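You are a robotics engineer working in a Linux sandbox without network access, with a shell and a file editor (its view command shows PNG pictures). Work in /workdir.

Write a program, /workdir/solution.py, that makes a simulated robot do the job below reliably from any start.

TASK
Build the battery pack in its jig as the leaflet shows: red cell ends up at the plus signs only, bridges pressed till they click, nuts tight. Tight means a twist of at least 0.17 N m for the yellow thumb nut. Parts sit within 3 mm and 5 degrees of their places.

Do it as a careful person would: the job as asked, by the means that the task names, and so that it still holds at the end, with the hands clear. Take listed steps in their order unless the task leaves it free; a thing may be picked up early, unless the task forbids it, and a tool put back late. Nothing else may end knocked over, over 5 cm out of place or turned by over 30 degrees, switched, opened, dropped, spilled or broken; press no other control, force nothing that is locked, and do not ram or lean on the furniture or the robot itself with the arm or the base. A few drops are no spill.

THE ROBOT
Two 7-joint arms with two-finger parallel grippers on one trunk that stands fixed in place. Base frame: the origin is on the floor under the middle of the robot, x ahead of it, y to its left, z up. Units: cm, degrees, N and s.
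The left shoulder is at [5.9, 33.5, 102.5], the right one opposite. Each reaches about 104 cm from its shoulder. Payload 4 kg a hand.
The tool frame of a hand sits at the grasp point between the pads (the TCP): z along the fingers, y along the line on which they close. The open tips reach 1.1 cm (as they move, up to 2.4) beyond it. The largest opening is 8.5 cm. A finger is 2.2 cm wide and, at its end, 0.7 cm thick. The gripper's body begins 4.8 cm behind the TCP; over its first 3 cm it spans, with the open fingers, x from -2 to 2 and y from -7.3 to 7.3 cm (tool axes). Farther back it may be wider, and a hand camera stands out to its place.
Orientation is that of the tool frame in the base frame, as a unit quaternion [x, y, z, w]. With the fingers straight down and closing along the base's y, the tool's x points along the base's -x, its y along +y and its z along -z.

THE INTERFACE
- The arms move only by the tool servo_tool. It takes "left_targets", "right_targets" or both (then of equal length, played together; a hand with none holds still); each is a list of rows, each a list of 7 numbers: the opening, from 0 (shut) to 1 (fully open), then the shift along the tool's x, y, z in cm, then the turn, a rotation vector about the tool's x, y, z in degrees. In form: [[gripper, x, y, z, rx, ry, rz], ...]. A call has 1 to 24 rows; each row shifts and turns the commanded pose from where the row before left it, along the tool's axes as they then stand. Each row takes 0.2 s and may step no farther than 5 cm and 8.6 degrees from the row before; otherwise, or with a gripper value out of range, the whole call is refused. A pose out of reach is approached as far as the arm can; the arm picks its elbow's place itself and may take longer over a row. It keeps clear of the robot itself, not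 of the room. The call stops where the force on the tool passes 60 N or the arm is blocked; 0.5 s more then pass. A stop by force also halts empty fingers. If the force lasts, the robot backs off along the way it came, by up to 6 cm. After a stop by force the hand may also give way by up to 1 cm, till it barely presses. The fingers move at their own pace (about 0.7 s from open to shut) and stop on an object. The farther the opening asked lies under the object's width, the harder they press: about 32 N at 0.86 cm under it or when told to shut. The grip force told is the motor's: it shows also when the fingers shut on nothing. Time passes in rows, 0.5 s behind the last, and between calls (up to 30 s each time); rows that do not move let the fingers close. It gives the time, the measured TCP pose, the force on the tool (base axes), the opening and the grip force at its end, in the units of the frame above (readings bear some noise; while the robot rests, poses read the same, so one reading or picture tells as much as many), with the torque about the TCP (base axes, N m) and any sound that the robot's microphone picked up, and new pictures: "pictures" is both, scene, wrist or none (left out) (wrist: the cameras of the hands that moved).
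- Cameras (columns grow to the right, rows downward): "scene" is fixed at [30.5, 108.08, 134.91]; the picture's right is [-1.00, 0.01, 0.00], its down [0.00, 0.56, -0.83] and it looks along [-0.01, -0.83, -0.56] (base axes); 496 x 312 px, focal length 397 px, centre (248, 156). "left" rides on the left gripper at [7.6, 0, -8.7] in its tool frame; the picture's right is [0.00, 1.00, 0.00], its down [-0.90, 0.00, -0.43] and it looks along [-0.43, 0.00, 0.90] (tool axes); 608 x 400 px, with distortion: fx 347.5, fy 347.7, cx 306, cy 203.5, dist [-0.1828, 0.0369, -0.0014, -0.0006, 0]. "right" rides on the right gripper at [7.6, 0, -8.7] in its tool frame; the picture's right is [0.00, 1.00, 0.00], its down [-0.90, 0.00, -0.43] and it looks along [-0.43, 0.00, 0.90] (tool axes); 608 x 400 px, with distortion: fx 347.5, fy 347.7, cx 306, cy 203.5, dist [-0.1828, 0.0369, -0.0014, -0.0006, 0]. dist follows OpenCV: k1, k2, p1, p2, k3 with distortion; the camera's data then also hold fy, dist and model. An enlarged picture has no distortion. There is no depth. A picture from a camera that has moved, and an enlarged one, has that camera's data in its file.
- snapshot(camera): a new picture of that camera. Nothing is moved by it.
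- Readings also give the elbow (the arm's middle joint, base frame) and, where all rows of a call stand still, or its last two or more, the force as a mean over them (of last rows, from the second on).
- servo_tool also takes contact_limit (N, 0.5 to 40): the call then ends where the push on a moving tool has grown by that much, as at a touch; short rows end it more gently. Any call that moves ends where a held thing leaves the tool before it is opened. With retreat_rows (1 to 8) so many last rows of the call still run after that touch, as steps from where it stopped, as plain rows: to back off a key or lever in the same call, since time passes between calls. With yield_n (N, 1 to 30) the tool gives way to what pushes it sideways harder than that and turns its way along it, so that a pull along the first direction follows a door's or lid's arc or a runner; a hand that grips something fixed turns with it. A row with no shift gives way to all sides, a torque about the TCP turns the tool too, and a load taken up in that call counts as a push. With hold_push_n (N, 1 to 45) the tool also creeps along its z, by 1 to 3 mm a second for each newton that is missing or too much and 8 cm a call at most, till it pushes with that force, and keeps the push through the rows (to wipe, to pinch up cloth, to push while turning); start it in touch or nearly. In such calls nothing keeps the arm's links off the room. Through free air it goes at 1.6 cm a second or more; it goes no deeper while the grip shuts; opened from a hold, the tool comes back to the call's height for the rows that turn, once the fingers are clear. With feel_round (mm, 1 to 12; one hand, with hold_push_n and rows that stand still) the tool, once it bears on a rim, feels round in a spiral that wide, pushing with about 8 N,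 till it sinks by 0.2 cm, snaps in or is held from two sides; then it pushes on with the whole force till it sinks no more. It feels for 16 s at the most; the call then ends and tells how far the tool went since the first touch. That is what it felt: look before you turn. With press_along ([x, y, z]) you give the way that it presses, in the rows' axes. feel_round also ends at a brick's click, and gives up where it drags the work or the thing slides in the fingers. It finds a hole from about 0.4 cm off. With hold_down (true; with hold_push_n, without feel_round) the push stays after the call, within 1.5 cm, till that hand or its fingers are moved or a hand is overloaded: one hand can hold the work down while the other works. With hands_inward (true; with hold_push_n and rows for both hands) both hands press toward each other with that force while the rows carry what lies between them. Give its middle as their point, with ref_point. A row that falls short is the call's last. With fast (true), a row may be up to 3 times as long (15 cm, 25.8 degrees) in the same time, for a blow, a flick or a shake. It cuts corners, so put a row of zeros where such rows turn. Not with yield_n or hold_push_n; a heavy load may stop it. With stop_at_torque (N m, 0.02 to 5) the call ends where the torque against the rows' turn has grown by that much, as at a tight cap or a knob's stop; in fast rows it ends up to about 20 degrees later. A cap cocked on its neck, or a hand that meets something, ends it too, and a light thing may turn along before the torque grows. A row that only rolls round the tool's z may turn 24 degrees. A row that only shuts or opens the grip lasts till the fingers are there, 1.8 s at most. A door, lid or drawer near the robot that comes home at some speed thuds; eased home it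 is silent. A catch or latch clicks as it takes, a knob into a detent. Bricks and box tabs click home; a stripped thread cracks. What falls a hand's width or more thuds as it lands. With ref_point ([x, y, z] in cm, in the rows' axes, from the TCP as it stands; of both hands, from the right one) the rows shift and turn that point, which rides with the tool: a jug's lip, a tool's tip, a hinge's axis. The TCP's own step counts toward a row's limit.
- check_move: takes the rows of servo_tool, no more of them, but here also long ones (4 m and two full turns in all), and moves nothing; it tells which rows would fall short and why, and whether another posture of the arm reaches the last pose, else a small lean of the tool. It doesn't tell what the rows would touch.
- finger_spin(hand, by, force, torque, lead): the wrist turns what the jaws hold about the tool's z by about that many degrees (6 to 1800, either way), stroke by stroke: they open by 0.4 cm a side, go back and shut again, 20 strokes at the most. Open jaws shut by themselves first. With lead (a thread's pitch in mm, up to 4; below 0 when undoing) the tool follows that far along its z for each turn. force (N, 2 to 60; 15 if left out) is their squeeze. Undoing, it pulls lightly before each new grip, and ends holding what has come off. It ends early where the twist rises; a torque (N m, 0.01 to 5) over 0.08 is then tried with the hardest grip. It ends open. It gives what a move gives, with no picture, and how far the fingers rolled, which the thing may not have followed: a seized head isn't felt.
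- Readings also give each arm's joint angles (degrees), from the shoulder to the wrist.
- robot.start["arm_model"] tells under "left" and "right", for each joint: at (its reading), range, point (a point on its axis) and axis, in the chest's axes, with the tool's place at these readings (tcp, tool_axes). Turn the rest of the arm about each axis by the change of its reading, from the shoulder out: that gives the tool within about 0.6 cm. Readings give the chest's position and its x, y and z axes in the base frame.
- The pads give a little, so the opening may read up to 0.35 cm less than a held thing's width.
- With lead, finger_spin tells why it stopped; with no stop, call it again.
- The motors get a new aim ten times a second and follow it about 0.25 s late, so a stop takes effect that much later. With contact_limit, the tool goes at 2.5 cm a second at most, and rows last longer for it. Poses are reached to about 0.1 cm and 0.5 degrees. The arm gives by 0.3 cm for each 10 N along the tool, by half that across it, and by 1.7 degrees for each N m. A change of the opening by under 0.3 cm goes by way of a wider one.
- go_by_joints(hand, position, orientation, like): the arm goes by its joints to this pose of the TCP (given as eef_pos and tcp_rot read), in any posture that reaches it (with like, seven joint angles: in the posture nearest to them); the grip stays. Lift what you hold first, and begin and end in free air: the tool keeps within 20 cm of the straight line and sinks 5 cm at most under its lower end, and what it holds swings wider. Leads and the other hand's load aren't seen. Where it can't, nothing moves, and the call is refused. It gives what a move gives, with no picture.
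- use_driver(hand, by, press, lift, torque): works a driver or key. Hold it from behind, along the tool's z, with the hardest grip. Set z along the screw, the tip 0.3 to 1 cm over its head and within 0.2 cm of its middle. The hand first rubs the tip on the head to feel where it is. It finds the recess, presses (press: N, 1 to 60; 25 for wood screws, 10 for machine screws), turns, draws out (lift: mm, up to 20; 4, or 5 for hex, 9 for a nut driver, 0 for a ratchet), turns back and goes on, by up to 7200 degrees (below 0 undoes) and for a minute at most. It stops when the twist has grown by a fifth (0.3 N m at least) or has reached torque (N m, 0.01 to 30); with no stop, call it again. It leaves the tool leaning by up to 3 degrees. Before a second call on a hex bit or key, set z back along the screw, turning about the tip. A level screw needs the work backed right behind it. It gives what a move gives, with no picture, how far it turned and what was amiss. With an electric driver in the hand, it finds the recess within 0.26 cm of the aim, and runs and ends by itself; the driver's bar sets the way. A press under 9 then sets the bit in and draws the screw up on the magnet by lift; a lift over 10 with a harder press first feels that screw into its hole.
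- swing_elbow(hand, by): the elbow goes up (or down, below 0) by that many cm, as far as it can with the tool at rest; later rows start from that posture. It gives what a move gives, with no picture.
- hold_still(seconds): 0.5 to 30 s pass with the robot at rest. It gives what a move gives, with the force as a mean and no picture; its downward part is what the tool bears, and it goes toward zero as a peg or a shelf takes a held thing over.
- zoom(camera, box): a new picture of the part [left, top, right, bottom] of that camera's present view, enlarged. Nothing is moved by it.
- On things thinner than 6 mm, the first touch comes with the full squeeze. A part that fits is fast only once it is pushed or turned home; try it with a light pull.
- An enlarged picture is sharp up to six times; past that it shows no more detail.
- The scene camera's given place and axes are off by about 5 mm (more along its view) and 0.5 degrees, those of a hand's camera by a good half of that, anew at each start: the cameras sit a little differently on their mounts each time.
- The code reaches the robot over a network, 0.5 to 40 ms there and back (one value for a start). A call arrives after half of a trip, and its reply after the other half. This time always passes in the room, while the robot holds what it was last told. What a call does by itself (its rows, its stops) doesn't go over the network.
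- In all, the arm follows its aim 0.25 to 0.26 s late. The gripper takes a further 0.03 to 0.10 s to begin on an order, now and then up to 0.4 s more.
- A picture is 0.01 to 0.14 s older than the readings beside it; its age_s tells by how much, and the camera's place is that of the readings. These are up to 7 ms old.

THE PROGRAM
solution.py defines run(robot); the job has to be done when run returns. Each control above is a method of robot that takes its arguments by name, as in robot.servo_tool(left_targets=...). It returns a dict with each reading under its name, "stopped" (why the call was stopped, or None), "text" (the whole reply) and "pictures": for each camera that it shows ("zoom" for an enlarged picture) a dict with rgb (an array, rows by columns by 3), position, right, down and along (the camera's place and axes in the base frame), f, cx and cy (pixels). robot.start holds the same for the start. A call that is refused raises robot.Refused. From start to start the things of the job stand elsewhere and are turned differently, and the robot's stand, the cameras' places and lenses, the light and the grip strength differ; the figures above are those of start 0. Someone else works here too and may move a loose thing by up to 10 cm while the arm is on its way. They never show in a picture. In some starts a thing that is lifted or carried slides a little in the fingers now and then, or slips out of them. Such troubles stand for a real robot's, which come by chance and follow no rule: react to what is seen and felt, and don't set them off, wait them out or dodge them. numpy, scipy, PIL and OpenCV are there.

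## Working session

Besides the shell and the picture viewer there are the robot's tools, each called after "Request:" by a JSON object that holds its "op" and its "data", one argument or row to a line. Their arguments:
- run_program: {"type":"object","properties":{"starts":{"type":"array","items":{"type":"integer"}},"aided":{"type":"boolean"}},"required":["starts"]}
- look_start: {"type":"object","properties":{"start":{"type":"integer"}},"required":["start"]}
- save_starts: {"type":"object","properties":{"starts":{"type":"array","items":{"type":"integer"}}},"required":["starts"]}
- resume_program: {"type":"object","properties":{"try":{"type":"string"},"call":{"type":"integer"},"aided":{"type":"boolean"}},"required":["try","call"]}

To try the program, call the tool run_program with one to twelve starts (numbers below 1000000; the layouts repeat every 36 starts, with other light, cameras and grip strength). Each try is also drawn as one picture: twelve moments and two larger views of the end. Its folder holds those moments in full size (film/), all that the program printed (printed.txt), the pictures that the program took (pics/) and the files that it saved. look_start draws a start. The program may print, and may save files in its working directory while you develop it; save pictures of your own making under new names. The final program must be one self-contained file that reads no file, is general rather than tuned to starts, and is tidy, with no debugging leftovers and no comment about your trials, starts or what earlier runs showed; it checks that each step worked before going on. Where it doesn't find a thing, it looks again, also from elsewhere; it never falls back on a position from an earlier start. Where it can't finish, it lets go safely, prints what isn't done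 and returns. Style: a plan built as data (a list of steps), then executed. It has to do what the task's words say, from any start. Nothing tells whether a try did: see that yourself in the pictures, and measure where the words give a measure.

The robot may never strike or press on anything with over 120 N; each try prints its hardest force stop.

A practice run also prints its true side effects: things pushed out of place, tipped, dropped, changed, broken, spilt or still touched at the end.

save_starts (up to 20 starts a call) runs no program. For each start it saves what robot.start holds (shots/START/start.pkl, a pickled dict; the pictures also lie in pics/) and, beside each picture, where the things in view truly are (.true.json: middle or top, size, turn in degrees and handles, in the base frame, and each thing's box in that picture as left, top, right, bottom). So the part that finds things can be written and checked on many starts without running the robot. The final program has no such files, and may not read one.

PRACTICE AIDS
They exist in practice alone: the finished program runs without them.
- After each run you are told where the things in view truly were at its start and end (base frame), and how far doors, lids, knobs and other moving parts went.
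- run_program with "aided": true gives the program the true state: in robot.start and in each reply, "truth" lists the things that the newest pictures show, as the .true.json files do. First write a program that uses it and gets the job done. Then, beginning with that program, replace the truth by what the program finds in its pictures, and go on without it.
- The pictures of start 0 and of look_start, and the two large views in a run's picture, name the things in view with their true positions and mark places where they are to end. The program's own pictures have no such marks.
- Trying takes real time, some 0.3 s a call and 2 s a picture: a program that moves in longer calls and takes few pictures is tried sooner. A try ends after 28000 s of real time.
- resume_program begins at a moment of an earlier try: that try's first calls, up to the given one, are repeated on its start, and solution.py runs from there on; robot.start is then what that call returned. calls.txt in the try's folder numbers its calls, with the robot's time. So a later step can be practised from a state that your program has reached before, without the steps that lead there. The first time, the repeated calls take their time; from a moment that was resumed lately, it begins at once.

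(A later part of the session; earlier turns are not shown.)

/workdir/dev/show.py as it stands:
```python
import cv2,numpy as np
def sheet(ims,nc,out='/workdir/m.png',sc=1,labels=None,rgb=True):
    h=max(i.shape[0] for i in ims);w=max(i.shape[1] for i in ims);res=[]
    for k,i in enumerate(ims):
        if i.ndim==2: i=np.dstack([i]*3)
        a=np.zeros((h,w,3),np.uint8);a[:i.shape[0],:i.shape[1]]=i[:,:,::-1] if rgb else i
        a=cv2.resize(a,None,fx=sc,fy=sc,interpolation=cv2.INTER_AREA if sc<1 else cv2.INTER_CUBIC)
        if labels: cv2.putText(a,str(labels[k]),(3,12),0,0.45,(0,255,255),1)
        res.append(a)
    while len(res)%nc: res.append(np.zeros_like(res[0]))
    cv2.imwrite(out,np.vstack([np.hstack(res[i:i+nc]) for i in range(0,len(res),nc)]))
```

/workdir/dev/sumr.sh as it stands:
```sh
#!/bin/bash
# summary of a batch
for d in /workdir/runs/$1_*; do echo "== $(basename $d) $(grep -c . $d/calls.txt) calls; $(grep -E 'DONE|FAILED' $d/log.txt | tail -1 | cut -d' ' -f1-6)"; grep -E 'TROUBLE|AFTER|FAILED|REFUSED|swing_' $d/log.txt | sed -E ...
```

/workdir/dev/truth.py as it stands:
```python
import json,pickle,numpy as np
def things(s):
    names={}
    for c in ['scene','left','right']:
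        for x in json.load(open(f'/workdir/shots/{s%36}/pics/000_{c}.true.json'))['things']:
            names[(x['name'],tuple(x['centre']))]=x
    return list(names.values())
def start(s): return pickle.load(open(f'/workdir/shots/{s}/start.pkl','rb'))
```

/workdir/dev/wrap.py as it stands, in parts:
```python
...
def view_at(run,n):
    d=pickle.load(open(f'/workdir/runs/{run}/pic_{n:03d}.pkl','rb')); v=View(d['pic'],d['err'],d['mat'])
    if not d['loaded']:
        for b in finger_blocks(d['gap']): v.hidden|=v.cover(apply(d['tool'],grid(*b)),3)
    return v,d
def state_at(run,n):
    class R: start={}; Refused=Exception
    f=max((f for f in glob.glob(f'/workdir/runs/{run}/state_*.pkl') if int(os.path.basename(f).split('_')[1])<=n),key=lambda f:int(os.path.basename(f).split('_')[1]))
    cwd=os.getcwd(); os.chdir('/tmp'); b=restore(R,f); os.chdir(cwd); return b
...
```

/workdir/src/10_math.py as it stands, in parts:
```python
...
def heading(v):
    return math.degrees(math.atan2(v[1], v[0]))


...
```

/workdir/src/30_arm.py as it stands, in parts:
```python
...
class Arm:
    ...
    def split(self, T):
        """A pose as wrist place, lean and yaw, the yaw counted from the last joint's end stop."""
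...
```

Request:
{"op": "run_program", "data": {
  "starts": [40,41,44,61,67,42,45,46,49,50,51,52],
  "aided": true
}}

```text
start 40: the program ran to its end; ended at 796 s after 469 calls; force stops 0; side effects: none; picture: runs/018_start40/film.png
truly, at the start (base frame, cm): purple cell middle [72.5, 25.7, 77.2], turned -43.0 degrees; purple cell middle [71.8, 18.7, 77.8], turned -135.0 degrees; purple cell middle [63.3, 22.7, 77.4], turned -100.0 degrees; purple cell middle [67.8, 14.8, 77.8], turned -135.0 degrees; purple cell middle [60.8, 15.6, 77.4], turned 146.0 degrees; purple cell middle [65.8, 12.8, 77.8], turned -135.0 degrees; cell spacer middle [40.2, -3.3, 74.7], turned -134.0 degrees; pack hood middle [52.5, -1.5, 75.1], turned -140.0 degrees; link bridge middle [90.4, 15.5, 74.7], turned 112.0 degrees; link bridge middle [81.3, 16.3, 74.9], turned -130.0 degrees; link bridge middle [80.9, -4.1, 74.9], turned 0.0 degrees; yellow thumb nut middle [47.2, -14.4, 74.9], turned 1.0 degrees; yellow thumb nut middle [51.0, -27.3, 74.9], turned -21.0 degrees; pack base middle [65.1, -6.4, 79.9], turned -135.0 degrees; leaflet middle [79.4, -28.0, 87.5], turned -137.0 degrees
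truly, at the end (base frame, cm): cell spacer middle [65.0, -6.4, 81.7], turned -135.0 degrees; pack hood middle [65.0, -6.4, 83.1], turned -135.0 degrees; link bridge middle [61.8, -9.6, 82.6], turned 44.0 degrees; link bridge middle [65.0, -6.4, 82.6], turned -135.0 degrees; link bridge middle [68.3, -3.2, 82.6], turned 45.0 degrees; yellow thumb nut middle [70.6, -0.8, 84.7], turned -22.0 degrees; yellow thumb nut middle [59.4, -12.0, 84.7], turned -35.0 degrees
The pack is built.

start 41: the program ran to its end; ended at 794 s after 461 calls; force stops 0; side effects: none; picture: runs/018_start41/film.png
truly, at the start (base frame, cm): purple cell middle [68.6, 6.4, 77.4], turned 131.0 degrees; purple cell middle [71.8, 18.7, 77.8], turned -135.0 degrees; purple cell middle [59.3, -0.1, 77.4], turned -35.0 degrees; purple cell middle [67.8, 14.8, 77.8], turned -135.0 degrees; purple cell middle [59.6, 15.0, 77.4], turned -68.0 degrees; purple cell middle [65.8, 12.8, 77.8], turned -135.0 degrees; cell spacer middle [48.7, 2.2, 74.7], turned 71.0 degrees; pack hood middle [45.9, -20.5, 75.1], turned -43.0 degrees; link bridge middle [81.8, 11.1, 74.9], turned -120.0 degrees; link bridge middle [78.4, -6.3, 74.9], turned 67.0 degrees; link bridge middle [97.5, 1.5, 74.8], turned -144.0 degrees; yellow thumb nut middle [52.3, -14.6, 74.9], turned 37.0 degrees; yellow thumb nut middle [55.9, -20.3, 74.9], turned 21.0 degrees; pack base middle [65.1, -6.4, 79.9], turned -135.0 degrees; leaflet middle [84.1, -22.5, 87.5], turned -131.0 degrees
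truly, at the end (base frame, cm): purple cell middle [62.6, -8.8, 78.5], turned 130.0 degrees; purple cell middle [61.0, -10.4, 78.5], turned -150.0 degrees; purple cell middle [64.3, -7.1, 78.5], turned -151.0 degrees; purple cell middle [65.9, -5.5, 78.5], turned -53.0 degrees; cell spacer middle [65.1, -6.4, 81.7], turned 45.0 degrees; pack hood middle [65.0, -6.4, 83.1], turned 45.0 degrees; link bridge middle [61.8, -9.6, 82.6], turned -136.0 degrees; yellow thumb nut middle [59.5, -11.9, 84.7], turned 5.0 degrees; yellow thumb nut middle [70.7, -0.8, 84.7], turned 2.0 degrees
The pack is built.

start 44: the program ran to its end; ended at 3269 s after 1692 calls; force stops 0; side effects: none; picture: runs/018_start44/film.png
truly, at the start (base frame, cm): purple cell middle [67.2, 17.8, 77.4], turned -58.0 degrees; purple cell middle [75.3, 15.2, 77.8], turned -135.0 degrees; purple cell middle [70.1, 4.6, 77.4], turned -7.0 degrees; purple cell middle [71.3, 11.2, 77.8], turned -135.0 degrees; purple cell middle [65.9, -1.5, 77.4], turned 178.0 degrees; purple cell middle [69.4, 9.2, 77.8], turned -135.0 degrees; cell spacer middle [42.7, -10.0, 74.7], turned 29.0 degrees; pack hood middle [50.3, -19.9, 75.1], turned -130.0 degrees; link bridge middle [86.1, 0.4, 74.9], turned -144.0 degrees; link bridge middle [78.9, 0.7, 74.9], turned -28.0 degrees; link bridge middle [98.2, -1.0, 74.9], turned 158.0 degrees; yellow thumb nut middle [63.0, -26.2, 74.9], turned 178.0 degrees; yellow thumb nut middle [59.0, -29.8, 74.9], turned -142.0 degrees; pack base middle [68.6, -9.9, 79.9], turned -135.0 degrees
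truly, at the end (base frame, cm): cell spacer middle [68.6, -9.9, 81.7], turned 45.0 degrees; pack hood middle [50.3, -19.9, 75.1], turned -130.0 degrees; link bridge middle [71.8, -6.6, 82.6], turned -135.0 degrees; link bridge middle [68.6, -9.9, 82.6], turned -135.0 degrees; link bridge middle [100.4, 0.7, 75.0], turned 153.0 degrees; yellow thumb nut middle [63.0, -26.2, 74.9], turned 178.0 degrees; yellow thumb nut middle [59.0, -29.8, 74.9], turned -142.0 degrees
Not done: bridge 3 clicked in; hood over the bridges; thumb nut 1 on i

start 61: the program ran to its end; ended at 808 s after 459 calls; force stops 0; side effects: none; picture: runs/018_start61/film.png
truly, at the start (base frame, cm): purple cell middle [64.4, 30.9, 77.4], turned 51.0 degrees; purple cell middle [75.3, 29.3, 77.8], turned -135.0 degrees; purple cell middle [61.8, 15.4, 77.4], turned -63.0 degrees; purple cell middle [71.4, 25.4, 77.8], turned -135.0 degrees; purple cell middle [59.1, 23.0, 77.4], turned -69.0 degrees; purple cell middle [69.4, 23.4, 77.8], turned -135.0 degrees; cell spacer middle [46.5, 10.3, 74.7], turned -160.0 degrees; pack hood middle [52.7, 2.6, 75.1], turned -134.0 degrees; link bridge middle [78.7, 22.4, 74.9], turned 46.0 degrees; link bridge middle [93.7, 24.6, 74.7], turned 56.0 degrees; link bridge middle [94.1, 5.5, 74.9], turned -44.0 degrees; yellow thumb nut middle [60.3, -14.7, 74.9], turned 47.0 degrees; yellow thumb nut middle [70.0, -5.8, 74.9], turned 29.0 degrees; pack base middle [68.6, 4.2, 79.9], turned -135.0 degrees
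truly, at the end (base frame, cm): cell spacer middle [68.5, 4.1, 81.7], turned -135.0 degrees; pack hood middle [68.5, 4.1, 83.1], turned -135.0 degrees; yellow thumb nut middle [74.2, 9.8, 84.7], turned -2.0 degrees; yellow thumb nut middle [62.9, -1.4, 84.7], turned 1.0 degrees
The pack is built.

start 67: the program ran to its end; ended at 689 s after 404 calls; force stops 0; side effects: none; picture: runs/018_start67/film.png
truly, at the start (base frame, cm): purple cell middle [88.7, 29.6, 77.2], turned -25.0 degrees; purple cell middle [71.8, 25.8, 77.8], turned -135.0 degrees; purple cell middle [68.2, 17.3, 77.4], turned 103.0 degrees; purple cell middle [67.8, 21.8, 77.8], turned -135.0 degrees; purple cell middle [58.1, 23.6, 77.4], turned 130.0 degrees; purple cell middle [65.8, 19.9, 77.8], turned -135.0 degrees; cell spacer middle [47.2, 9.3, 74.7], turned 67.0 degrees; pack hood middle [45.8, -5.4, 75.1], turned -133.0 degrees; link bridge middle [81.9, 14.3, 74.9], turned 46.0 degrees; link bridge middle [76.0, 31.3, 74.7], turned -77.0 degrees; link bridge middle [76.7, 12.1, 74.9], turned -55.0 degrees; yellow thumb nut middle [71.0, -6.6, 74.9], turned 88.0 degrees; yellow thumb nut middle [63.2, -16.4, 74.9], turned -53.0 degrees; pack base middle [65.1, 0.7, 79.9], turned -135.0 degrees; leaflet middle [81.2, -21.4, 87.5], turned -142.0 degrees
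truly, at the end (base frame, cm): cell spacer middle [65.1, 0.7, 81.7], turned 45.0 degrees; pack hood middle [65.0, 0.7, 83.1], turned -135.0 degrees; yellow thumb nut middle [59.5, -4.8, 84.7], turned 59.0 degrees; yellow thumb nut middle [70.7, 6.3, 84.7], turned -69.0 degrees
The pack is built.

start 42: the program ran to its end; ended at 688 s after 393 calls; force stops 0; side effects: none; picture: runs/018_start42/film.png
truly, at the start (base frame, cm): purple cell middle [61.3, 6.4, 77.4], turned -98.0 degrees; purple cell middle [64.7, 18.7, 77.8], turned -135.0 degrees; purple cell middle [57.9, 3.6, 77.4], turned -77.0 degrees; purple cell middle [60.7, 14.8, 77.8], turned -135.0 degrees; purple cell middle [42.3, 10.0, 77.4], turned 83.0 degrees; purple cell middle [58.8, 12.8, 77.8], turned -135.0 degrees; cell spacer middle [37.5, -3.9, 74.7], turned 42.0 degrees; pack hood middle [42.6, -11.8, 75.1], turned -128.0 degrees; link bridge middle [76.6, 14.3, 74.9], turned -84.0 degrees; link bridge middle [74.2, 0.1, 74.9], turned 174.0 degrees; link bridge middle [85.4, -2.2, 74.9], turned 124.0 degrees; yellow thumb nut middle [60.4, -15.9, 74.9], turned 77.0 degrees; yellow thumb nut middle [57.1, -22.0, 74.9], turned -62.0 degrees; leaflet middle [74.8, -28.6, 87.5], turned -135.0 degrees; pack base middle [58.0, -6.4, 79.9], turned -135.0 degrees
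truly, at the end (base frame, cm): purple cell middle [53.9, -10.5, 78.5], turned -167.0 degrees; purple cell middle [57.1, -7.2, 78.5], turned -77.0 degrees; purple cell middle [55.5, -8.8, 78.5], turned 57.0 degrees; cell spacer middle [58.0, -6.4, 81.7], turned 45.0 degrees; pack hood middle [58.0, -6.4, 83.1], turned -135.0 degrees; yellow thumb nut middle [52.3, -11.9, 84.7], turned 64.0 degrees; yellow thumb nut middle [63.6, -0.8, 84.7], turned -74.0 degrees
The pack is built.

start 45: the program ran to its end; ended at 650 s after 394 calls; force stops 0; side effects: none; picture: runs/018_start45/film.png
truly, at the start (base frame, cm): purple cell middle [24.8, 49.2, 77.4], turned 6.0 degrees; purple cell middle [32.5, 54.0, 77.8], turned -90.0 degrees; purple cell middle [29.8, 33.6, 77.4], turned -166.0 degrees; purple cell middle [32.5, 48.4, 77.8], turned -90.0 degrees; purple cell middle [39.0, 40.1, 77.4], turned -180.0 degrees; purple cell middle [32.5, 45.6, 77.8], turned -90.0 degrees; cell spacer middle [23.4, 23.6, 74.7], turned -89.0 degrees; pack hood middle [36.5, 18.9, 75.1], turned -71.0 degrees; link bridge middle [41.6, 59.3, 74.9], turned -97.0 degrees; link bridge middle [56.0, 64.7, 74.7], turned 30.0 degrees; link bridge middle [48.6, 56.8, 74.9], turned -129.0 degrees; yellow thumb nut middle [54.1, 18.9, 74.9], turned -134.0 degrees; yellow thumb nut middle [56.8, 30.7, 74.9], turned 21.0 degrees; pack base middle [45.5, 31.5, 79.9], turned -90.0 degrees; amplifier board middle [54.9, 85.5, 77.3], turned -90.0 degrees; leaflet middle [72.6, 28.8, 87.5], turned -97.0 degrees
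truly, at the end (base frame, cm): cell spacer middle [45.5, 31.5, 81.7], turned -90.0 degrees; pack hood middle [45.5, 31.5, 83.1], turned -90.0 degrees; yellow thumb nut middle [45.4, 23.6, 84.7], turned -165.0 degrees; yellow thumb nut middle [45.5, 39.4, 84.7], turned 5.0 degrees; brown return box left back ear middle [40.5, -77.8, 74.1], turned to 0.0 degrees (shut 90.0, open 0.0); brown return box left side middle [29.4, -77.8, 74.1], turned to 0.0 degrees (shut 90.0, open 0.0); brown return box left front ear middle [18.1, -77.8, 74.1], turned to -0.0 degrees (shut 90.0, open 0.0); brown return box left lid wing middle [51.6, -78.8, 74.1], turned to 0.0 degrees (shut 90.0, open 0.0); brown return box back wall middle [40.6, -90.5, 74.1], turned to -0.0 degrees (shut 90.0, open 0.0); brown return box middle [29.4, -90.5, 74.1], turned -90.0 degrees; amplifier board middle [54.9, 85.5, 77.3], turned -90.0 degrees
truly, parts that move: brown return box left back ear turns from 90 (shut) to 0 (open) degrees: 0 at the start, 0 to 0 on the way, 0 at the end; brown return box left side turns from 90 (shut) to 0 (open) degrees: 0 at the start, 0 to 0 on the way, 0 at the end; brown return box left front ear turns from 90 (shut) to 0 (open) degrees: -0 at the start, -0 to -0 on the way, -0 at the end; brown return box left lid wing turns from 90 (shut) to 0 (open) degrees: 0 at the start, 0 to 0 on the way, 0 at the end; brown return box back wall turns from 90 (shut) to 0 (open) degrees: -0 at the start, -0 to -0 on the way, -0 at the end
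The pack is built.

start 46: the program ran to its end; ended at 618 s after 379 calls; force stops 0; side effects: none; picture: runs/018_start46/film.png
truly, at the start (base frame, cm): purple cell middle [39.9, 57.1, 77.4], turned 15.0 degrees; purple cell middle [32.5, 54.0, 77.8], turned -90.0 degrees; purple cell middle [38.2, 41.6, 77.4], turned 43.0 degrees; purple cell middle [32.5, 48.4, 77.8], turned -90.0 degrees; purple cell middle [26.5, 43.1, 77.4], turned 6.0 degrees; purple cell middle [32.5, 45.6, 77.8], turned -90.0 degrees; cell spacer middle [28.1, 17.8, 74.7], turned -90.0 degrees; pack hood middle [35.5, 24.5, 75.1], turned 81.0 degrees; link bridge middle [54.0, 39.0, 74.9], turned 44.0 degrees; link bridge middle [58.5, 54.9, 74.9], turned 21.0 degrees; link bridge middle [51.8, 45.6, 74.9], turned -119.0 degrees; yellow thumb nut middle [35.1, 6.2, 74.9], turned 24.0 degrees; yellow thumb nut middle [52.3, 16.7, 74.9], turned -128.0 degrees; pack base middle [45.5, 31.5, 79.9], turned -90.0 degrees; leaflet middle [70.7, 28.7, 87.5], turned -83.0 degrees
truly, at the end (base frame, cm): purple cell middle [45.5, 32.7, 78.5], turned -16.0 degrees; purple cell middle [45.5, 37.3, 78.5], turned 118.0 degrees; purple cell middle [45.5, 30.4, 78.5], turned -120.0 degrees; purple cell middle [45.5, 35.0, 78.5], turned -91.0 degrees; cell spacer middle [45.5, 31.5, 81.7], turned -90.0 degrees; pack hood middle [45.5, 31.5, 83.1], turned 90.0 degrees; yellow thumb nut middle [45.5, 23.6, 84.7], turned 29.0 degrees; yellow thumb nut middle [45.5, 39.4, 84.7], turned -124.0 degrees; brown return box left back ear middle [40.5, -77.8, 74.1], turned to 0.0 degrees (shut 90.0, open 0.0); brown return box left side middle [29.3, -77.8, 74.1], turned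 to 0.0 degrees (shut 90.0, open 0.0); brown return box left front ear middle [18.1, -77.8, 74.1], turned to -0.0 degrees (shut 90.0, open 0.0); brown return box back wall middle [40.6, -90.5, 74.1], turned to -0.0 degrees (shut 90.0, open 0.0); brown return box middle [29.3, -90.5, 74.1], turned -90.0 degrees
truly, parts that move: brown return box left back ear turns from 90 (shut) to 0 (open) degrees: 0 at the start, 0 to 0 on the way, 0 at the end; brown return box left side turns from 90 (shut) to 0 (open) degrees: 0 at the start, 0 to 0 on the way, 0 at the end; brown return box left front ear turns from 90 (shut) to 0 (open) degrees: -0 at the start, -0 to -0 on the way, -0 at the end; brown return box left lid wing turns from 90 (shut) to 0 (open) degrees: 0 at the start, 0 to 0 on the way, 0 at the end; brown return box back wall turns from 90 (shut) to 0 (open) degrees: -0 at the start, -0 to -0 on the way, -0 at the end
The pack is built.

start 49: the program ran to its end; ended at 650 s after 391 calls; force stops 0; side effects: none; picture: runs/018_start49/film.png
truly, at the start (base frame, cm): purple cell middle [52.7, 19.5, 77.4], turned -72.0 degrees; purple cell middle [68.2, 22.3, 77.8], turned -135.0 degrees; purple cell middle [60.3, 22.0, 77.4], turned -153.0 degrees; purple cell middle [64.3, 18.3, 77.8], turned -135.0 degrees; purple cell middle [49.6, 14.4, 77.4], turned 4.0 degrees; purple cell middle [62.3, 16.3, 77.8], turned -135.0 degrees; cell spacer middle [33.8, -6.8, 74.7], turned 129.0 degrees; pack hood middle [49.3, 0.1, 75.1], turned 42.0 degrees; link bridge middle [74.2, -1.1, 74.9], turned 7.0 degrees; link bridge middle [78.0, 8.5, 74.9], turned -147.0 degrees; link bridge middle [87.6, 0.2, 74.9], turned -100.0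 degrees; yellow thumb nut middle [49.4, -16.4, 74.9], turned 112.0 degrees; yellow thumb nut middle [50.2, -23.2, 74.9], turned 34.0 degrees; leaflet middle [75.4, -24.5, 87.5], turned -138.0 degrees; pack base middle [61.5, -2.8, 79.9], turned -135.0 degrees
truly, at the end (base frame, cm): purple cell middle [57.4, -6.9, 78.5], turned -166.0 degrees; cell spacer middle [61.5, -2.9, 81.7], turned -135.0 degrees; pack hood middle [61.5, -2.8, 83.1], turned 45.0 degrees; yellow thumb nut middle [67.1, 2.7, 84.7], turned 95.0 degrees; yellow thumb nut middle [55.9, -8.4, 84.7], turned 17.0 degrees
The pack is built.

start 50: the program ran to its end; ended at 683 s after 385 calls; force stops 0; side effects: none; picture: runs/018_start50/film.png
truly, at the start (base frame, cm): purple cell middle [51.5, 10.3, 77.4], turned -3.0 degrees; purple cell middle [64.7, 11.7, 77.8], turned -135.0 degrees; purple cell middle [44.6, -6.2, 77.4], turned 24.0 degrees; purple cell middle [60.7, 7.7, 77.8], turned -135.0 degrees; purple cell middle [49.4, 3.7, 77.4], turned 12.0 degrees; purple cell middle [58.8, 5.7, 77.8], turned -135.0 degrees; cell spacer middle [33.1, -12.5, 74.7], turned 56.0 degrees; pack hood middle [42.0, -18.9, 75.1], turned -128.0 degrees; link bridge middle [70.4, 4.0, 74.9], turned -169.0 degrees; link bridge middle [64.2, 2.8, 74.9], turned -48.0 degrees; link bridge middle [73.5, -2.7, 74.9], turned 95.0 degrees; yellow thumb nut middle [47.2, -26.1, 74.9], turned 52.0 degrees; yellow thumb nut middle [50.2, -29.1, 74.9], turned -140.0 degrees; pack base middle [58.0, -13.4, 79.9], turned -135.0 degrees; leaflet middle [77.0, -27.4, 87.5], turned -135.0 degrees
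truly, at the end (base frame, cm): purple cell middle [55.6, -15.9, 78.5], turned -11.0 degrees; purple cell middle [53.9, -17.5, 78.5], turned -76.0 degrees; purple cell middle [57.2, -14.3, 78.5], turned -147.0 degrees; purple cell middle [58.9, -12.6, 78.5], turned -9.0 degrees; cell spacer middle [58.0, -13.4, 81.7], turned 45.0 degrees; pack hood middle [58.0, -13.4, 83.1], turned -135.0 degrees; link bridge middle [58.0, -13.4, 82.6], turned -134.0 degrees; link bridge middle [61.3, -10.2, 82.6], turned -135.0 degrees; yellow thumb nut middle [59.6, -29.3, 74.9], turned 0.0 degrees; yellow thumb nut middle [63.6, -7.9, 84.7], turned -155.0 degrees
Not done: thumb nut 2 tight.

start 51: the program ran to its end; ended at 632 s after 387 calls; force stops 0; side effects: none; picture: runs/018_start51/film.png
truly, at the start (base frame, cm): purple cell middle [35.3, 15.4, 77.2], turned -36.0 degrees; purple cell middle [37.5, 9.0, 77.8], turned -90.0 degrees; purple cell middle [42.9, -0.9, 77.4], turned 40.0 degrees; purple cell middle [37.5, 3.4, 77.8], turned -90.0 degrees; purple cell middle [43.6, -9.8, 77.4], turned 32.0 degrees; purple cell middle [37.5, 0.6, 77.8], turned -90.0 degrees; cell spacer middle [29.0, 0.4, 74.7], turned 100.0 degrees; pack hood middle [36.7, -24.6, 75.1], turned 70.0 degrees; link bridge middle [57.8, 3.5, 74.9], turned -91.0 degrees; link bridge middle [51.8, 10.3, 74.9], turned 158.0 degrees; link bridge middle [58.8, 16.7, 74.7], turned -18.0 degrees; yellow thumb nut middle [51.5, -27.6, 74.9], turned -21.0 degrees; yellow thumb nut middle [57.3, -17.7, 74.9], turned -145.0 degrees; pack base middle [50.5, -13.5, 79.9], turned -90.0 degrees; amplifier board middle [59.9, 40.5, 77.3], turned -90.0 degrees; dome tweeter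 middle [68.5, 41.5, 75.3], turned -90.0 degrees
truly, at the end (base frame, cm): purple cell middle [50.5, -19.3, 78.5], turned -120.0 degrees; cell spacer middle [50.5, -13.5, 81.7], turned 90.0 degrees; pack hood middle [50.5, -13.6, 83.1], turned 90.0 degrees; yellow thumb nut middle [50.5, -21.4, 84.7], turned -49.0 degrees; yellow thumb nut middle [50.5, -5.6, 84.7], turned -150.0 degrees
The pack is built.

start 52: the program ran to its end; ended at 1002 s after 516 calls; force stops 0; side effects: none; picture: runs/018_start52/film.png
truly, at the start (base frame, cm): purple cell middle [59.9, 22.4, 77.4], turned -172.0 degrees; purple cell middle [68.2, 22.3, 77.8], turned -135.0 degrees; purple cell middle [58.1, 4.2, 77.4], turned 46.0 degrees; purple cell middle [64.3, 18.3, 77.8], turned -135.0 degrees; purple cell middle [62.5, 5.9, 77.4], turned -109.0 degrees; purple cell middle [62.3, 16.3, 77.8], turned -135.0 degrees; cell spacer middle [35.0, -1.1, 74.7], turned -143.0 degrees; pack hood middle [46.2, -5.2, 75.1], turned -156.0 degrees; link bridge middle [71.5, 10.2, 74.9], turned -25.0 degrees; link bridge middle [78.9, 2.1, 74.9], turned 70.0 degrees; link bridge middle [81.8, 19.3, 74.7], turned 35.0 degrees; yellow thumb nut middle [65.1, -7.2, 74.9], turned 103.0 degrees; yellow thumb nut middle [55.4, -17.9, 74.9], turned -3.0 degrees; pack base middle [61.5, -2.8, 79.9], turned -135.0 degrees
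truly, at the end (base frame, cm): purple cell middle [57.4, -6.9, 78.5], turned -165.0 degrees; cell spacer middle [61.5, -2.9, 81.7], turned -135.0 degrees; pack hood middle [61.5, -2.8, 83.1], turned -135.0 degrees; link bridge middle [58.2, -6.1, 82.6], turned -134.0 degrees; link bridge middle [61.5, -2.9, 82.6], turned 46.0 degrees; link bridge middle [64.8, 0.3, 82.6], turned 45.0 degrees; yellow thumb nut middle [55.9, -8.4, 84.7], turned 65.0 degrees; yellow thumb nut middle [67.1, 2.7, 84.7], turned -21.0 degrees
The pack is built.
```

```bash
cd /workdir; dev/sumr.sh 018 260 7; grep -h SEATED runs/018*/log.txt | awk '{print $4,$5}' | sort -n | head -8 | tr '\n' ';'; echo; tail -32 runs/018_start50/log.txt | cut -c1-200
```

```text
== 018_start40 469 calls; [469 796s] DONE withdraw real 1494
== 018_start41 461 calls; [461 794s] DONE withdraw real 1574
== 018_start42 393 calls; [393 688s] DONE withdraw real 1357
== 018_start44 1692 calls; [1692 3269s] DONE withdraw real 4449
[71 116s] TROUBLE the cell slipped out of the fingers
[76 122s] AFTER DROP cell [65.62 14.79 93.8 ] [(cell,[67.1,17.4,77.4],-57.0,0),(cell,[75.3,15.2,77.8],-135.0,180),(cell,[69.4,-9.0,78.5],-21.0,0),(cell,[71.3,11.2,77.8],-135.0,180),(cell,[72.7,-5.8,78.5],-77.0,0),(cell,[69.4,9.2,77.8],-135.0,180)] lacks 0
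[196 323s] TROUBLE the bridge slipped out of the fingers
[201 330s] AFTER DROP bridge [ 75.05 -18.02 79.66] [(idge,[74.9,-18.0,74.9],-122.0,0),(idge,[78.9,0.7,74.9],-28.0,0),(idge,[98.2,-1.0,74.9],158.0,9)] lacks 0
[260 434s] TROUBLE the bridge slipped out of the fingers
[329 571s] AFTER DROP bridge [97.16 -0.35 79.55] [(idge,[71.8,-6.6,82.6],-135.0,0),(idge,[68.6,-9.9,82.6],-135.0,0),(idge,[100.4,0.7,75.0],153.0,90)] lacks -1
[580 1078s] TROUBLE the bridge is never where it was seen
== 018_start45 394 calls; [394 650s] DONE withdraw real 1317
== 018_start46 379 calls; [379 618s] DONE withdraw real 1201
== 018_start49 391 calls; [391 650s] DONE withdraw real 1317
== 018_start50 385 calls; [385 683s] DONE withdraw real 1285
[340 630s] TROUBLE the nut is not between the fingers
[348 639s] TROUBLE the nut is not between the fingers
[356 648s] TROUBLE the nut is not between the fingers
[364 657s] TROUBLE the nut is not between the fingers
[372 666s] TROUBLE the nut is not between the fingers
[380 674s] FAILED 14 real 1277 [[-16,49,-60,92,46,66,95],[-15,19,46,82,-13,85,15]]
== 018_start51 387 calls; [387 632s] DONE withdraw real 1248
== 018_start52 516 calls; [516 1002s] DONE withdraw real 1947
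[73 151s] TROUBLE the cell wont go home
[246 460s] TROUBLE the bridge wont go home
[266 529s] TROUBLE the bridge wont go home
== 018_start61 459 calls; [459 808s] DONE withdraw real 1569
== 018_start67 404 calls; [404 689s] DONE withdraw real 1316
0.00 1.00;0.33 0.82;0.40 0.89;0.41 0.89;0.41 0.89;0.42 0.90;0.50 1.00;0.51 0.77;
[362 655s] pinch>turn r servo_ 1  [52.58, -18.99, 86.84] F [0.4, 0.2, 0.0] M [-0.03, -0.03, -0.01] g 3.55 0.1 
[363 656s] pinch r servo_ 1  [52.4, -18.91, 86.8] F [-0.3, 0.1, -0.3] M [-0.02, -0.03, 0.0] g 3.55 0.1 
[364 657s] pinch>grip r servo_ 1  [52.4, -18.91, 86.81] F [0.3, 0.6, 0.7] M [-0.01, 0.01, -0.01] g 1.86 0.0 
[364 657s] PRINT Trouble: the nut is not between the fingers.
[364 657s] TROUBLE the nut is not between the fingers
[365 658s] recover>grip r servo_ 1  [52.4, -18.91, 86.81] F [0.1, 0.0, -0.5] M [0.02, 0.01, 0.02] g 1.86 0.0 
[366 659s] recover r servo_ 3  [52.23, -18.92, 92.93] F [0.1, -0.5, -0.5] M [0.03, -0.01, -0.02] g 1.86 0.0 
[367 660s] travel r servo_ 3  [52.38, -19.0, 90.74] F [-0.1, -0.5, -0.2] M [-0.02, 0.0, 0.02] g 3.55 0.1 
[368 663s]  r servo_ 8 {'contact_limit': 4} [52.43, -18.95, 86.94] F [-0.2, 0.3, -1.1] M [0.0, 0.01, 0.0] g 3.55 0.1 
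[369 663s] pinch>grip r servo_ 1  [52.43, -18.97, 86.98] F [0.6, 0.2, 1.1] M [-0.01, 0.0, -0.01] g 3.55 0.0 
[370 664s] pinch>turn r servo_ 1  [52.43, -18.97, 86.98] F [0.2, -0.1, -0.3] M [-0.01, 0.02, -0.01] g 3.55 0.1 
[371 665s] pinch r servo_ 1  [52.33, -18.99, 86.73] F [0.0, -0.9, -0.1] M [-0.02, -0.01, 0.0] g 3.55 0.1 
[372 666s] pinch>grip r servo_ 1  [52.4, -19.0, 86.78] F [0.4, -0.2, 0.6] M [0.04, -0.02, 0.02] g 1.88 0.2 
[372 666s] PRINT Trouble: the nut is not between the fingers.
[372 666s] TROUBLE the nut is not between the fingers
[373 666s] recover>grip r servo_ 1  [52.41, -19.0, 86.79] F [-0.3, -0.8, 0.3] M [-0.01, -0.02, -0.01] g 1.88 0.0 
[374 668s] recover r servo_ 3  [52.23, -19.17, 92.94] F [0.4, 0.2, 0.7] M [0.0, 0.04, -0.03] g 1.88 0.1 
[375 669s] travel r servo_ 3  [52.49, -18.92, 90.74] F [-0.5, -0.3, 0.7] M [-0.02, 0.01, 0.02] g 3.6 0.1 
[376 671s]  r servo_ 8 {'contact_limit': 4} [52.51, -18.91, 86.85] F [0.3, 0.8, 0.2] M [-0.01, -0.05, 0.0] g 3.6 0.1 
[377 672s] pinch>grip r servo_ 1  [52.52, -18.91, 86.87] F [-0.2, -0.2, 1.0] M [0.01, 0.0, -0.01] g 3.6 0.1 
[378 673s] pinch>turn r servo_ 1  [52.53, -18.92, 86.89] F [-0.5, -0.4, 0.0] M [0.0, 0.01, -0.01] g 3.6 0.0 
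[379 673s] pinch r servo_ 1  [52.38, -19.01, 86.84] F [0.1, -0.6, -0.2] M [0.02, 0.03, 0.03] g 3.6 0.0 
[380 674s] pinch>grip r servo_ 1  [52.38, -19.02, 86.85] F [0.1, 0.0, 1.3] M [0.0, -0.02, 0.0] g 1.89 0.0 
[380 674s] PRINT Trouble: the nut is not between the fingers.
[380 674s] FAILED 14 real 1277 [[-16, 49, -60, 92, 46, 66, 95], [-15, 19, 46, 82, -13, 85, 15]]
[381 675s] withdraw>recover>grip r servo_ 1  [52.38, -19.02, 86.84] F [0.3, -0.6, 0.2] M [-0.02, 0.0, -0.03] g 1.89 0.1 
[382 676s] withdraw>recover r servo_ 3  [52.36, -19.06, 92.77] F [0.6, 0.6, 1.2] M [-0.01, 0.04, -0.02] g 1.89 0.1 
[383 682s] withdraw>travel r servo_ 24  [35.75, -61.56, 107.19] F [0.5, -0.4, 0.1] M [0.0, 0.02, -0.01] g 1.89 0.0 
[384 683s] withdraw>travel r servo_ 2  [34.86, -63.92, 108.17] F [0.7, -0.2, 0.8] M [0.01, -0.01, -0.01] g 1.89 0.0 
[385 683s] withdraw>travel l servo_ 1  [35.08, 64.04, 108.08] F [-0.2, 2.3, 0.4] M [-0.03, 0.01, 0.0] g 3.01 0.1 
[385 683s] DONE withdraw real 1285 [[-64, 17, -23, 82, 6, 83, -5], [-15, 18, 46, 83, -13, 84, 14]]
[385 683s] PRINT Not done: thumb nut 2 tight.
```

```bash
cd /workdir; cat dev/lg.sh; dev/lg.sh 018_start50 318 337 | cut -c1-230; echo; dev/lg.sh 018_start52 56 76 | cut -c1-230
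```

```text
#!/bin/bash
# lg.sh run from to
awk -v a=$2 -v b=$3 '{n=substr($1,2)+0; if(n>=a&&n<=b) print}' /workdir/runs/$1/log.txt | sed -E 's/(left|right) joints allow[^|]*\|? ?//; s/servo_ //; s/the commanded pose now lies on the row.s line, as far along as the tool got//; s/the force on the tool changed by as much as was asked/TOUCH/; s/\(left hand\)|\(right hand\)//; s/'"'"'//g; s/contact_limit/cl/; s/, /,/g; s/  +/ /g' | grep -v 'picture \(snapshot\|zoom\)' | if [ -z "$4" ]; then sed -E 's/ M \[[^]]*\]//'; else cat; fi | cut -c1-${5:-230}
[318 592s] approach>travel r 17 [47.23,-26.15,83.22] F [0.5,0.8,-0.1] g 3.53 0.0 
[319 592s] approach>follow_part>look snapshot right pic 65
[320 594s] approach r 3 {cl: 6} [47.02,-25.87,79.11] F [-0.7,0.2,1.0] g 3.53 0.0 
[321 594s] approach>follow_part>look snapshot right pic 66
[322 595s] take r 2 [47.24,-25.74,78.5] F [0.6,-0.4,-0.4] g 3.53 0.0 
[323 597s] take r 4 {cl: 4} [47.24,-25.68,77.1] F [-1.3,0.1,0.0] g 3.53 0.1 
[324 598s] take>grip r 1 [47.24,-25.68,77.1] F [0.3,-0.5,-0.4] g 2.29 23.1 
[325 599s] take r 3 [47.14,-25.78,79.57] F [-0.3,1.2,0.1] g 2.29 22.7 
[326 601s] put>travel r 9 [52.26,-19.0,89.55] F [-0.3,-0.6,1.1] g 2.29 23.3 
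[327 601s] put>check_grip snapshot right pic 67
[327 601s] LOAD slid nut pitch 0 fit [ 0. 0.07 -0.03] turn 0.0 e 0.91 true [ 0.31 -0.03 -0.07] 1
[327 601s] LOAD full nut pitch 0 fit [ 0.03 0.07 -0.09] turn 1.7 e 0.86 true [ 0.31 -0.03 -0.07] 1
[328 602s] put r 3 {cl: 4} [52.47,-18.86,88.65] F [-0.1,-0.4,-0.3] g 2.29 22.5 
[329 603s] put r 2 {cl: 4} [52.5,-19.02,88.19] F [-0.2,-0.5,-0.2] g 2.29 23.0 
[330 604s] put r 7 {cl: 4} [52.51,-19.02,88.01] F [-0.6,-0.9,1.0] g 2.29 22.7 stopped in row 3 : TOUCH; 
[331 621s] put r 3 {hold_push_n: 8,feel_round: 3} [52.68,-18.91,87.34] F [1.2,-1.1,0.8] g 2.24 22.7 the right tool went since the first touch: [0.19,0.1,-0.66] | stopped in row 3 : it sank and bears again,or is held from two sides
[332 622s] let_go>grip r 1 [52.65,-18.87,87.33] F [-0.4,0.1,-0.2] g 3.3 0.0 heard: thud
[333 623s] let_go r 3 [52.66,-18.87,89.33] F [-0.2,0.2,0.6] g 3.3 0.1 
[334 623s] snapshot right pic 68
[334 623s] SEATED 0.00 1.00
[334 623s] DONE 13 real 1228 [[-14,44,-54,91,39,65,71],[-15,19,46,82,-13,85,15]]
[335 625s] travel r 4 [52.4,-19.04,90.84] F [0.4,0.2,1.2] g 3.57 0.0 
[336 627s] r 8 {cl: 4} [52.42,-18.99,86.8] F [-0.2,-0.5,-0.7] g 3.57 0.1 
[337 628s] pinch>grip r 1 [52.42,-18.97,86.82] F [-0.2,0.4,1.3] g 3.57 0.0 

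[56 94s] put>check_grip snapshot right pic 20
[56 94s] LOAD slid cell pitch 0 fit [ 0. -0.2 -0.21] turn -0.0 e 0.68 true [ 0.11 0.05 -0.05] 1
[56 94s] LOAD full cell pitch 0 fit [ 0.22 -0.24 -0.44] turn -0.4 e 0.88 true [ 0.11 0.05 -0.05] 1
[57 96s] put r 3 {cl: 4} [62.28,-2.04,85.11] F [0.3,0.3,0.1] g 1.74 42.8 
[58 96s] put r 2 {cl: 4} [62.37,-1.93,84.73] F [-0.6,-0.6,-1.0] g 1.74 42.7 
[59 100s] put r 15 {cl: 4} [62.36,-1.89,82.2] F [-0.1,0.5,0.2] g 1.74 42.6 stopped in row 13 : TOUCH; 
[60 109s] put r 3 {hold_push_n: 8,feel_round: 3} [62.09,-1.92,82.2] F [-0.6,0.3,0.6] g 1.74 42.5 the right tool went since the first touch: [-0.26,-0.02,0.01] | stopped in row 3 : it sank and bears again,or is held from two sides;
[61 111s] put r 5 [62.28,-2.01,85.33] F [-0.3,0.5,-0.5] g 1.74 42.4 
[62 111s] put>check_grip snapshot right pic 21
[62 111s] LOAD slid cell pitch 0 fit [ 0. -0.21 -0.23] turn -0.0 e 0.90 true [ 0.08 0.01 -0.04] 0
[62 111s] LOAD full cell pitch 0 fit [ 0.17 -0.22 -0.39] turn -0.7 e 0.96 true [ 0.08 0.01 -0.04] 0
[63 111s] put r 1 {cl: 4} [62.42,-1.97,85.15] F [-0.9,0.5,-0.1] g 1.74 42.5 
[64 112s] put r 2 {cl: 4} [62.34,-2.07,84.66] F [-0.1,0.1,-0.8] g 1.74 42.5 
[65 116s] put r 15 {cl: 4} [62.31,-1.95,82.18] F [-0.4,1.1,0.6] g 1.74 42.7 stopped in row 13 : TOUCH; 
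[66 126s] put r 3 {hold_push_n: 8,feel_round: 3} [62.38,-2.1,82.21] F [0.9,-1.3,1.1] g 1.74 42.7 the right tool went since the first touch: [0.06,-0.17,0.03] | stopped in row 3 : it sank and bears again,or is held from two sides; 
[67 128s] put r 5 [62.35,-2.03,85.33] F [-0.3,-0.1,-0.7] g 1.74 42.8 
[68 128s] put>check_grip snapshot right pic 22
[68 128s] LOAD slid cell pitch 0 fit [-0. -0.17 -0.16] turn -0.0 e 0.81 true [ 0.05 0.06 -0.04] 2
[68 128s] LOAD full cell pitch 0 fit [ 0.15 -0.2 -0.42] turn 1.9 e 0.92 true [ 0.05 0.06 -0.04] 2
[69 128s] put r 1 {cl: 4} [62.37,-1.98,85.15] F [0.2,0.5,-0.2] g 1.74 42.7 
[70 129s] put r 2 {cl: 4} [62.36,-2.0,84.67] F [-0.4,0.1,-1.0] g 1.74 43.0 
[71 132s] put r 15 {cl: 4} [62.36,-1.97,82.19] F [0.5,-0.8,1.0] g 1.74 42.7 stopped in row 12 : TOUCH; 
[72 149s] put r 3 {hold_push_n: 8,feel_round: 3} [62.45,-1.87,82.17] F [-5.6,-0.3,7.5] g 1.74 42.7 the right tool went since the first touch: [0.09,0.09,-0.03]
[73 151s] put r 5 [62.57,-2.33,84.84] F [-0.9,0.6,-1.2] g 1.74 42.7 
[73 151s] PRINT Trouble: the cell wont go home.
[73 151s] TROUBLE the cell wont go home
[74 152s] recover r 3 [62.57,-2.29,87.29] F [0.1,0.1,-0.5] g 1.74 42.7 
[75 155s] recover>set_aside>put>travel r 10 [58.36,12.24,84.91] F [-0.8,0.4,0.0] g 1.74 42.7 
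[76 155s] recover>set_aside>put>check_grip snapshot right pic 23
[76 155s] LOAD slid cell pitch 0 fit [ 0. -0.23 -0.23] turn 0.0 e 0.95 true [ 0.04 0.03 -0.02] 1
[76 155s] LOAD full cell pitch 0 fit [ 0.14 -0.24 -0.43] turn 0.8 e 0.96 true [ 0.04 0.03 -0.02] 1
```

```bash
cd /workdir; python3 - <<'E'
import sys; sys.path.insert(0,'dev')
from wrap import *
from show import sheet
for r in sorted(glob.glob('runs/01[78]_*')):
    r=os.path.basename(r); s=int(r.split('start')[1]); b=state_at(r,60)
    t=[x for x in TR.things(s) if x['name']=='pack base'][0]
    c=np.array([*t['centre'][:2],74.2])
    print(r[9:],*[f"{a.side[0]} {a.base[:3,3]-c} {wrap_(heading(a.base[:3,0])-t['yaw']):.1f} {a.camera_error}" for a in b.arms for wrap_ in [lambda x:(x+90)%180-90]])
sheet([view_at('018_start50',n)[0].rgb for n in (321,327,334)],3,sc=0.7)
E
```

```text
0 r [0.01 0.06 0.01] -0.1 [-0.2   0.03 -0.01 -0.21  0.35  0.18] l [-0.01  0.01  0.01] -0.2 [ 0.05 -0.02  0.02 -0.03 -0.11  0.12]
1 r [-0.07 -0.01  0.02] 0.0 [ 0.04  0.08 -0.57  0.15 -0.08  0.04] l [-0.05  0.06  0.07] 0.1 [-0.08  0.22  0.01  0.13  0.41 -0.31]
11 r [-0.01  0.01 -0.  ] 0.1 [ 0.08  0.12 -0.03  0.09  0.42 -0.1 ] l [-0.05 -0.01  0.07] 0.1 [ 0.09 -0.04 -0.22  0.29  0.11  0.1 ]
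2 r [-0.01  0.02 -0.03] 0.0 [ 0.1   0.05 -0.25 -0.07 -0.05  0.05] l [-0.06  0.02  0.12] 0.2 [-0.04  0.12 -0.36  0.17  0.06 -0.02]
20 r [-0.02  0.01 -0.02] 0.1 [ 0.23 -0.32  0.43  0.06 -0.13  0.  ] l [-0.    0.01  0.11] 0.1 [-0.21  0.17 -0.63  0.29  0.26 -0.04]
3 r [ 0.    0.01 -0.01] -0.0 [-0.    0.19 -0.13  0.47 -0.27  0.25] l [0.06 0.02 0.11] 0.0 [ 0.25 -0.12 -0.74  0.07 -0.13  0.24]
4 r [-0.06 -0.04  0.04] -0.0 [ 0.2   0.22  0.13 -0.17 -0.04  0.13] l [-0.09 -0.03 -0.04] -0.1 [-0.03 -0.3   0.08  0.05 -0.05  0.2 ]
7 r [ 0.05  0.03 -0.16] -0.0 [-0.16 -0.08  0.02 -0.18  0.34  0.05] l [ 0.02 -0.03  0.02] -0.1 [-0.21  0.29 -0.18  0.41 -0.19  0.  ]
40 r [-0.04 -0.01 -0.03] 0.2 [-0.09 -0.17  0.8  -0.48  0.28 -0.27] l [-0.1   0.07 -0.06] 0.1 [ 0.13  0.    0.65  0.28 -0.07 -0.39]
41 r [-0.02 -0.   -0.06] -0.1 [ 0.42  0.09  0.25 -0.1  -0.23  0.24] l [-0.03  0.03  0.  ] -0.1 [-0.07  0.3   0.12  0.58 -0.09  0.56]
42 r [-0.1  -0.    0.06] -0.1 [-0.02  0.25 -0.33  0.04 -0.37  0.22] l [ 0.03  0.04 -0.13] 0.0 [ 0.13 -0.55  0.06 -0.99 -0.28 -0.09]
44 r [-0.02  0.06  0.01] 0.2 [-0.17 -0.1  -0.24  0.03 -0.26 -0.06] l [-0.08  0.07  0.12] -0.0 [-0.12  0.44 -0.25 -0.28  0.1   0.18]
45 r [ 0.02  0.04 -0.04] 0.1 [-0.02 -0.16  0.73  0.18  0.09  0.04] l [-0.06  0.04  0.3 ] 0.4 [ 0.06  0.09 -0.21  0.31  0.18 -0.03]
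46 r [ 0.02  0.01 -0.  ] 0.0 [-0.09  0.4   0.29  0.16 -0.16  0.03] l [-0.04 -0.01  0.27] -0.2 [-0.17  0.06 -0.19  0.17 -0.09 -0.07]
49 r [-0.06 -0.06  0.04] -0.1 [-0.12  0.47 -0.08  0.7  -0.45 -0.04] l [ 0.04 -0.04  0.05] 0.3 [-0.14 -0.2   0.35  0.06  0.21 -0.39]
50 r [-0.02  0.02 -0.1 ] 0.3 [ 0.06 -0.34 -0.34 -0.61 -0.13  0.  ] l [-0.08  0.04  0.34] 0.6 [ 0.13  0.59  0.47  0.75  0.47 -0.48]
51 r [-0.03  0.01  0.06] 0.2 [ 0.29  0.34 -0.12  0.16 -0.32  0.01] l [ 0.01 -0.03  0.03] -0.0 [-0.07 -0.14 -0.3  -0.01 -0.03  0.24]
52 r [ 0.02 -0.   -0.33] -0.3 [-0.43  0.11  0.46 -0.01  0.39  0.29] l [-0.05  0.02  0.24] 1.0 [-0.23  0.38 -0.49  0.09  0.78 -0.93]
61 r [0.02 0.02 0.13] -0.1 [ 0.26  0.27 -0.19  0.26 -0.23 -0.06] l [ 0.01 -0.03  0.06] -0.0 [-0.27 -0.25 -0.17 -0.12  0.28 -0.16]
67 r [-0.02  0.01 -0.18] -0.4 [ 0.18  0.49 -0.41  0.54  0.05  0.46] l [-0.03  0.02  0.01] -0.1 [ 0.04  0.29 -0.12 -0.28 -0.38  0.15]
```

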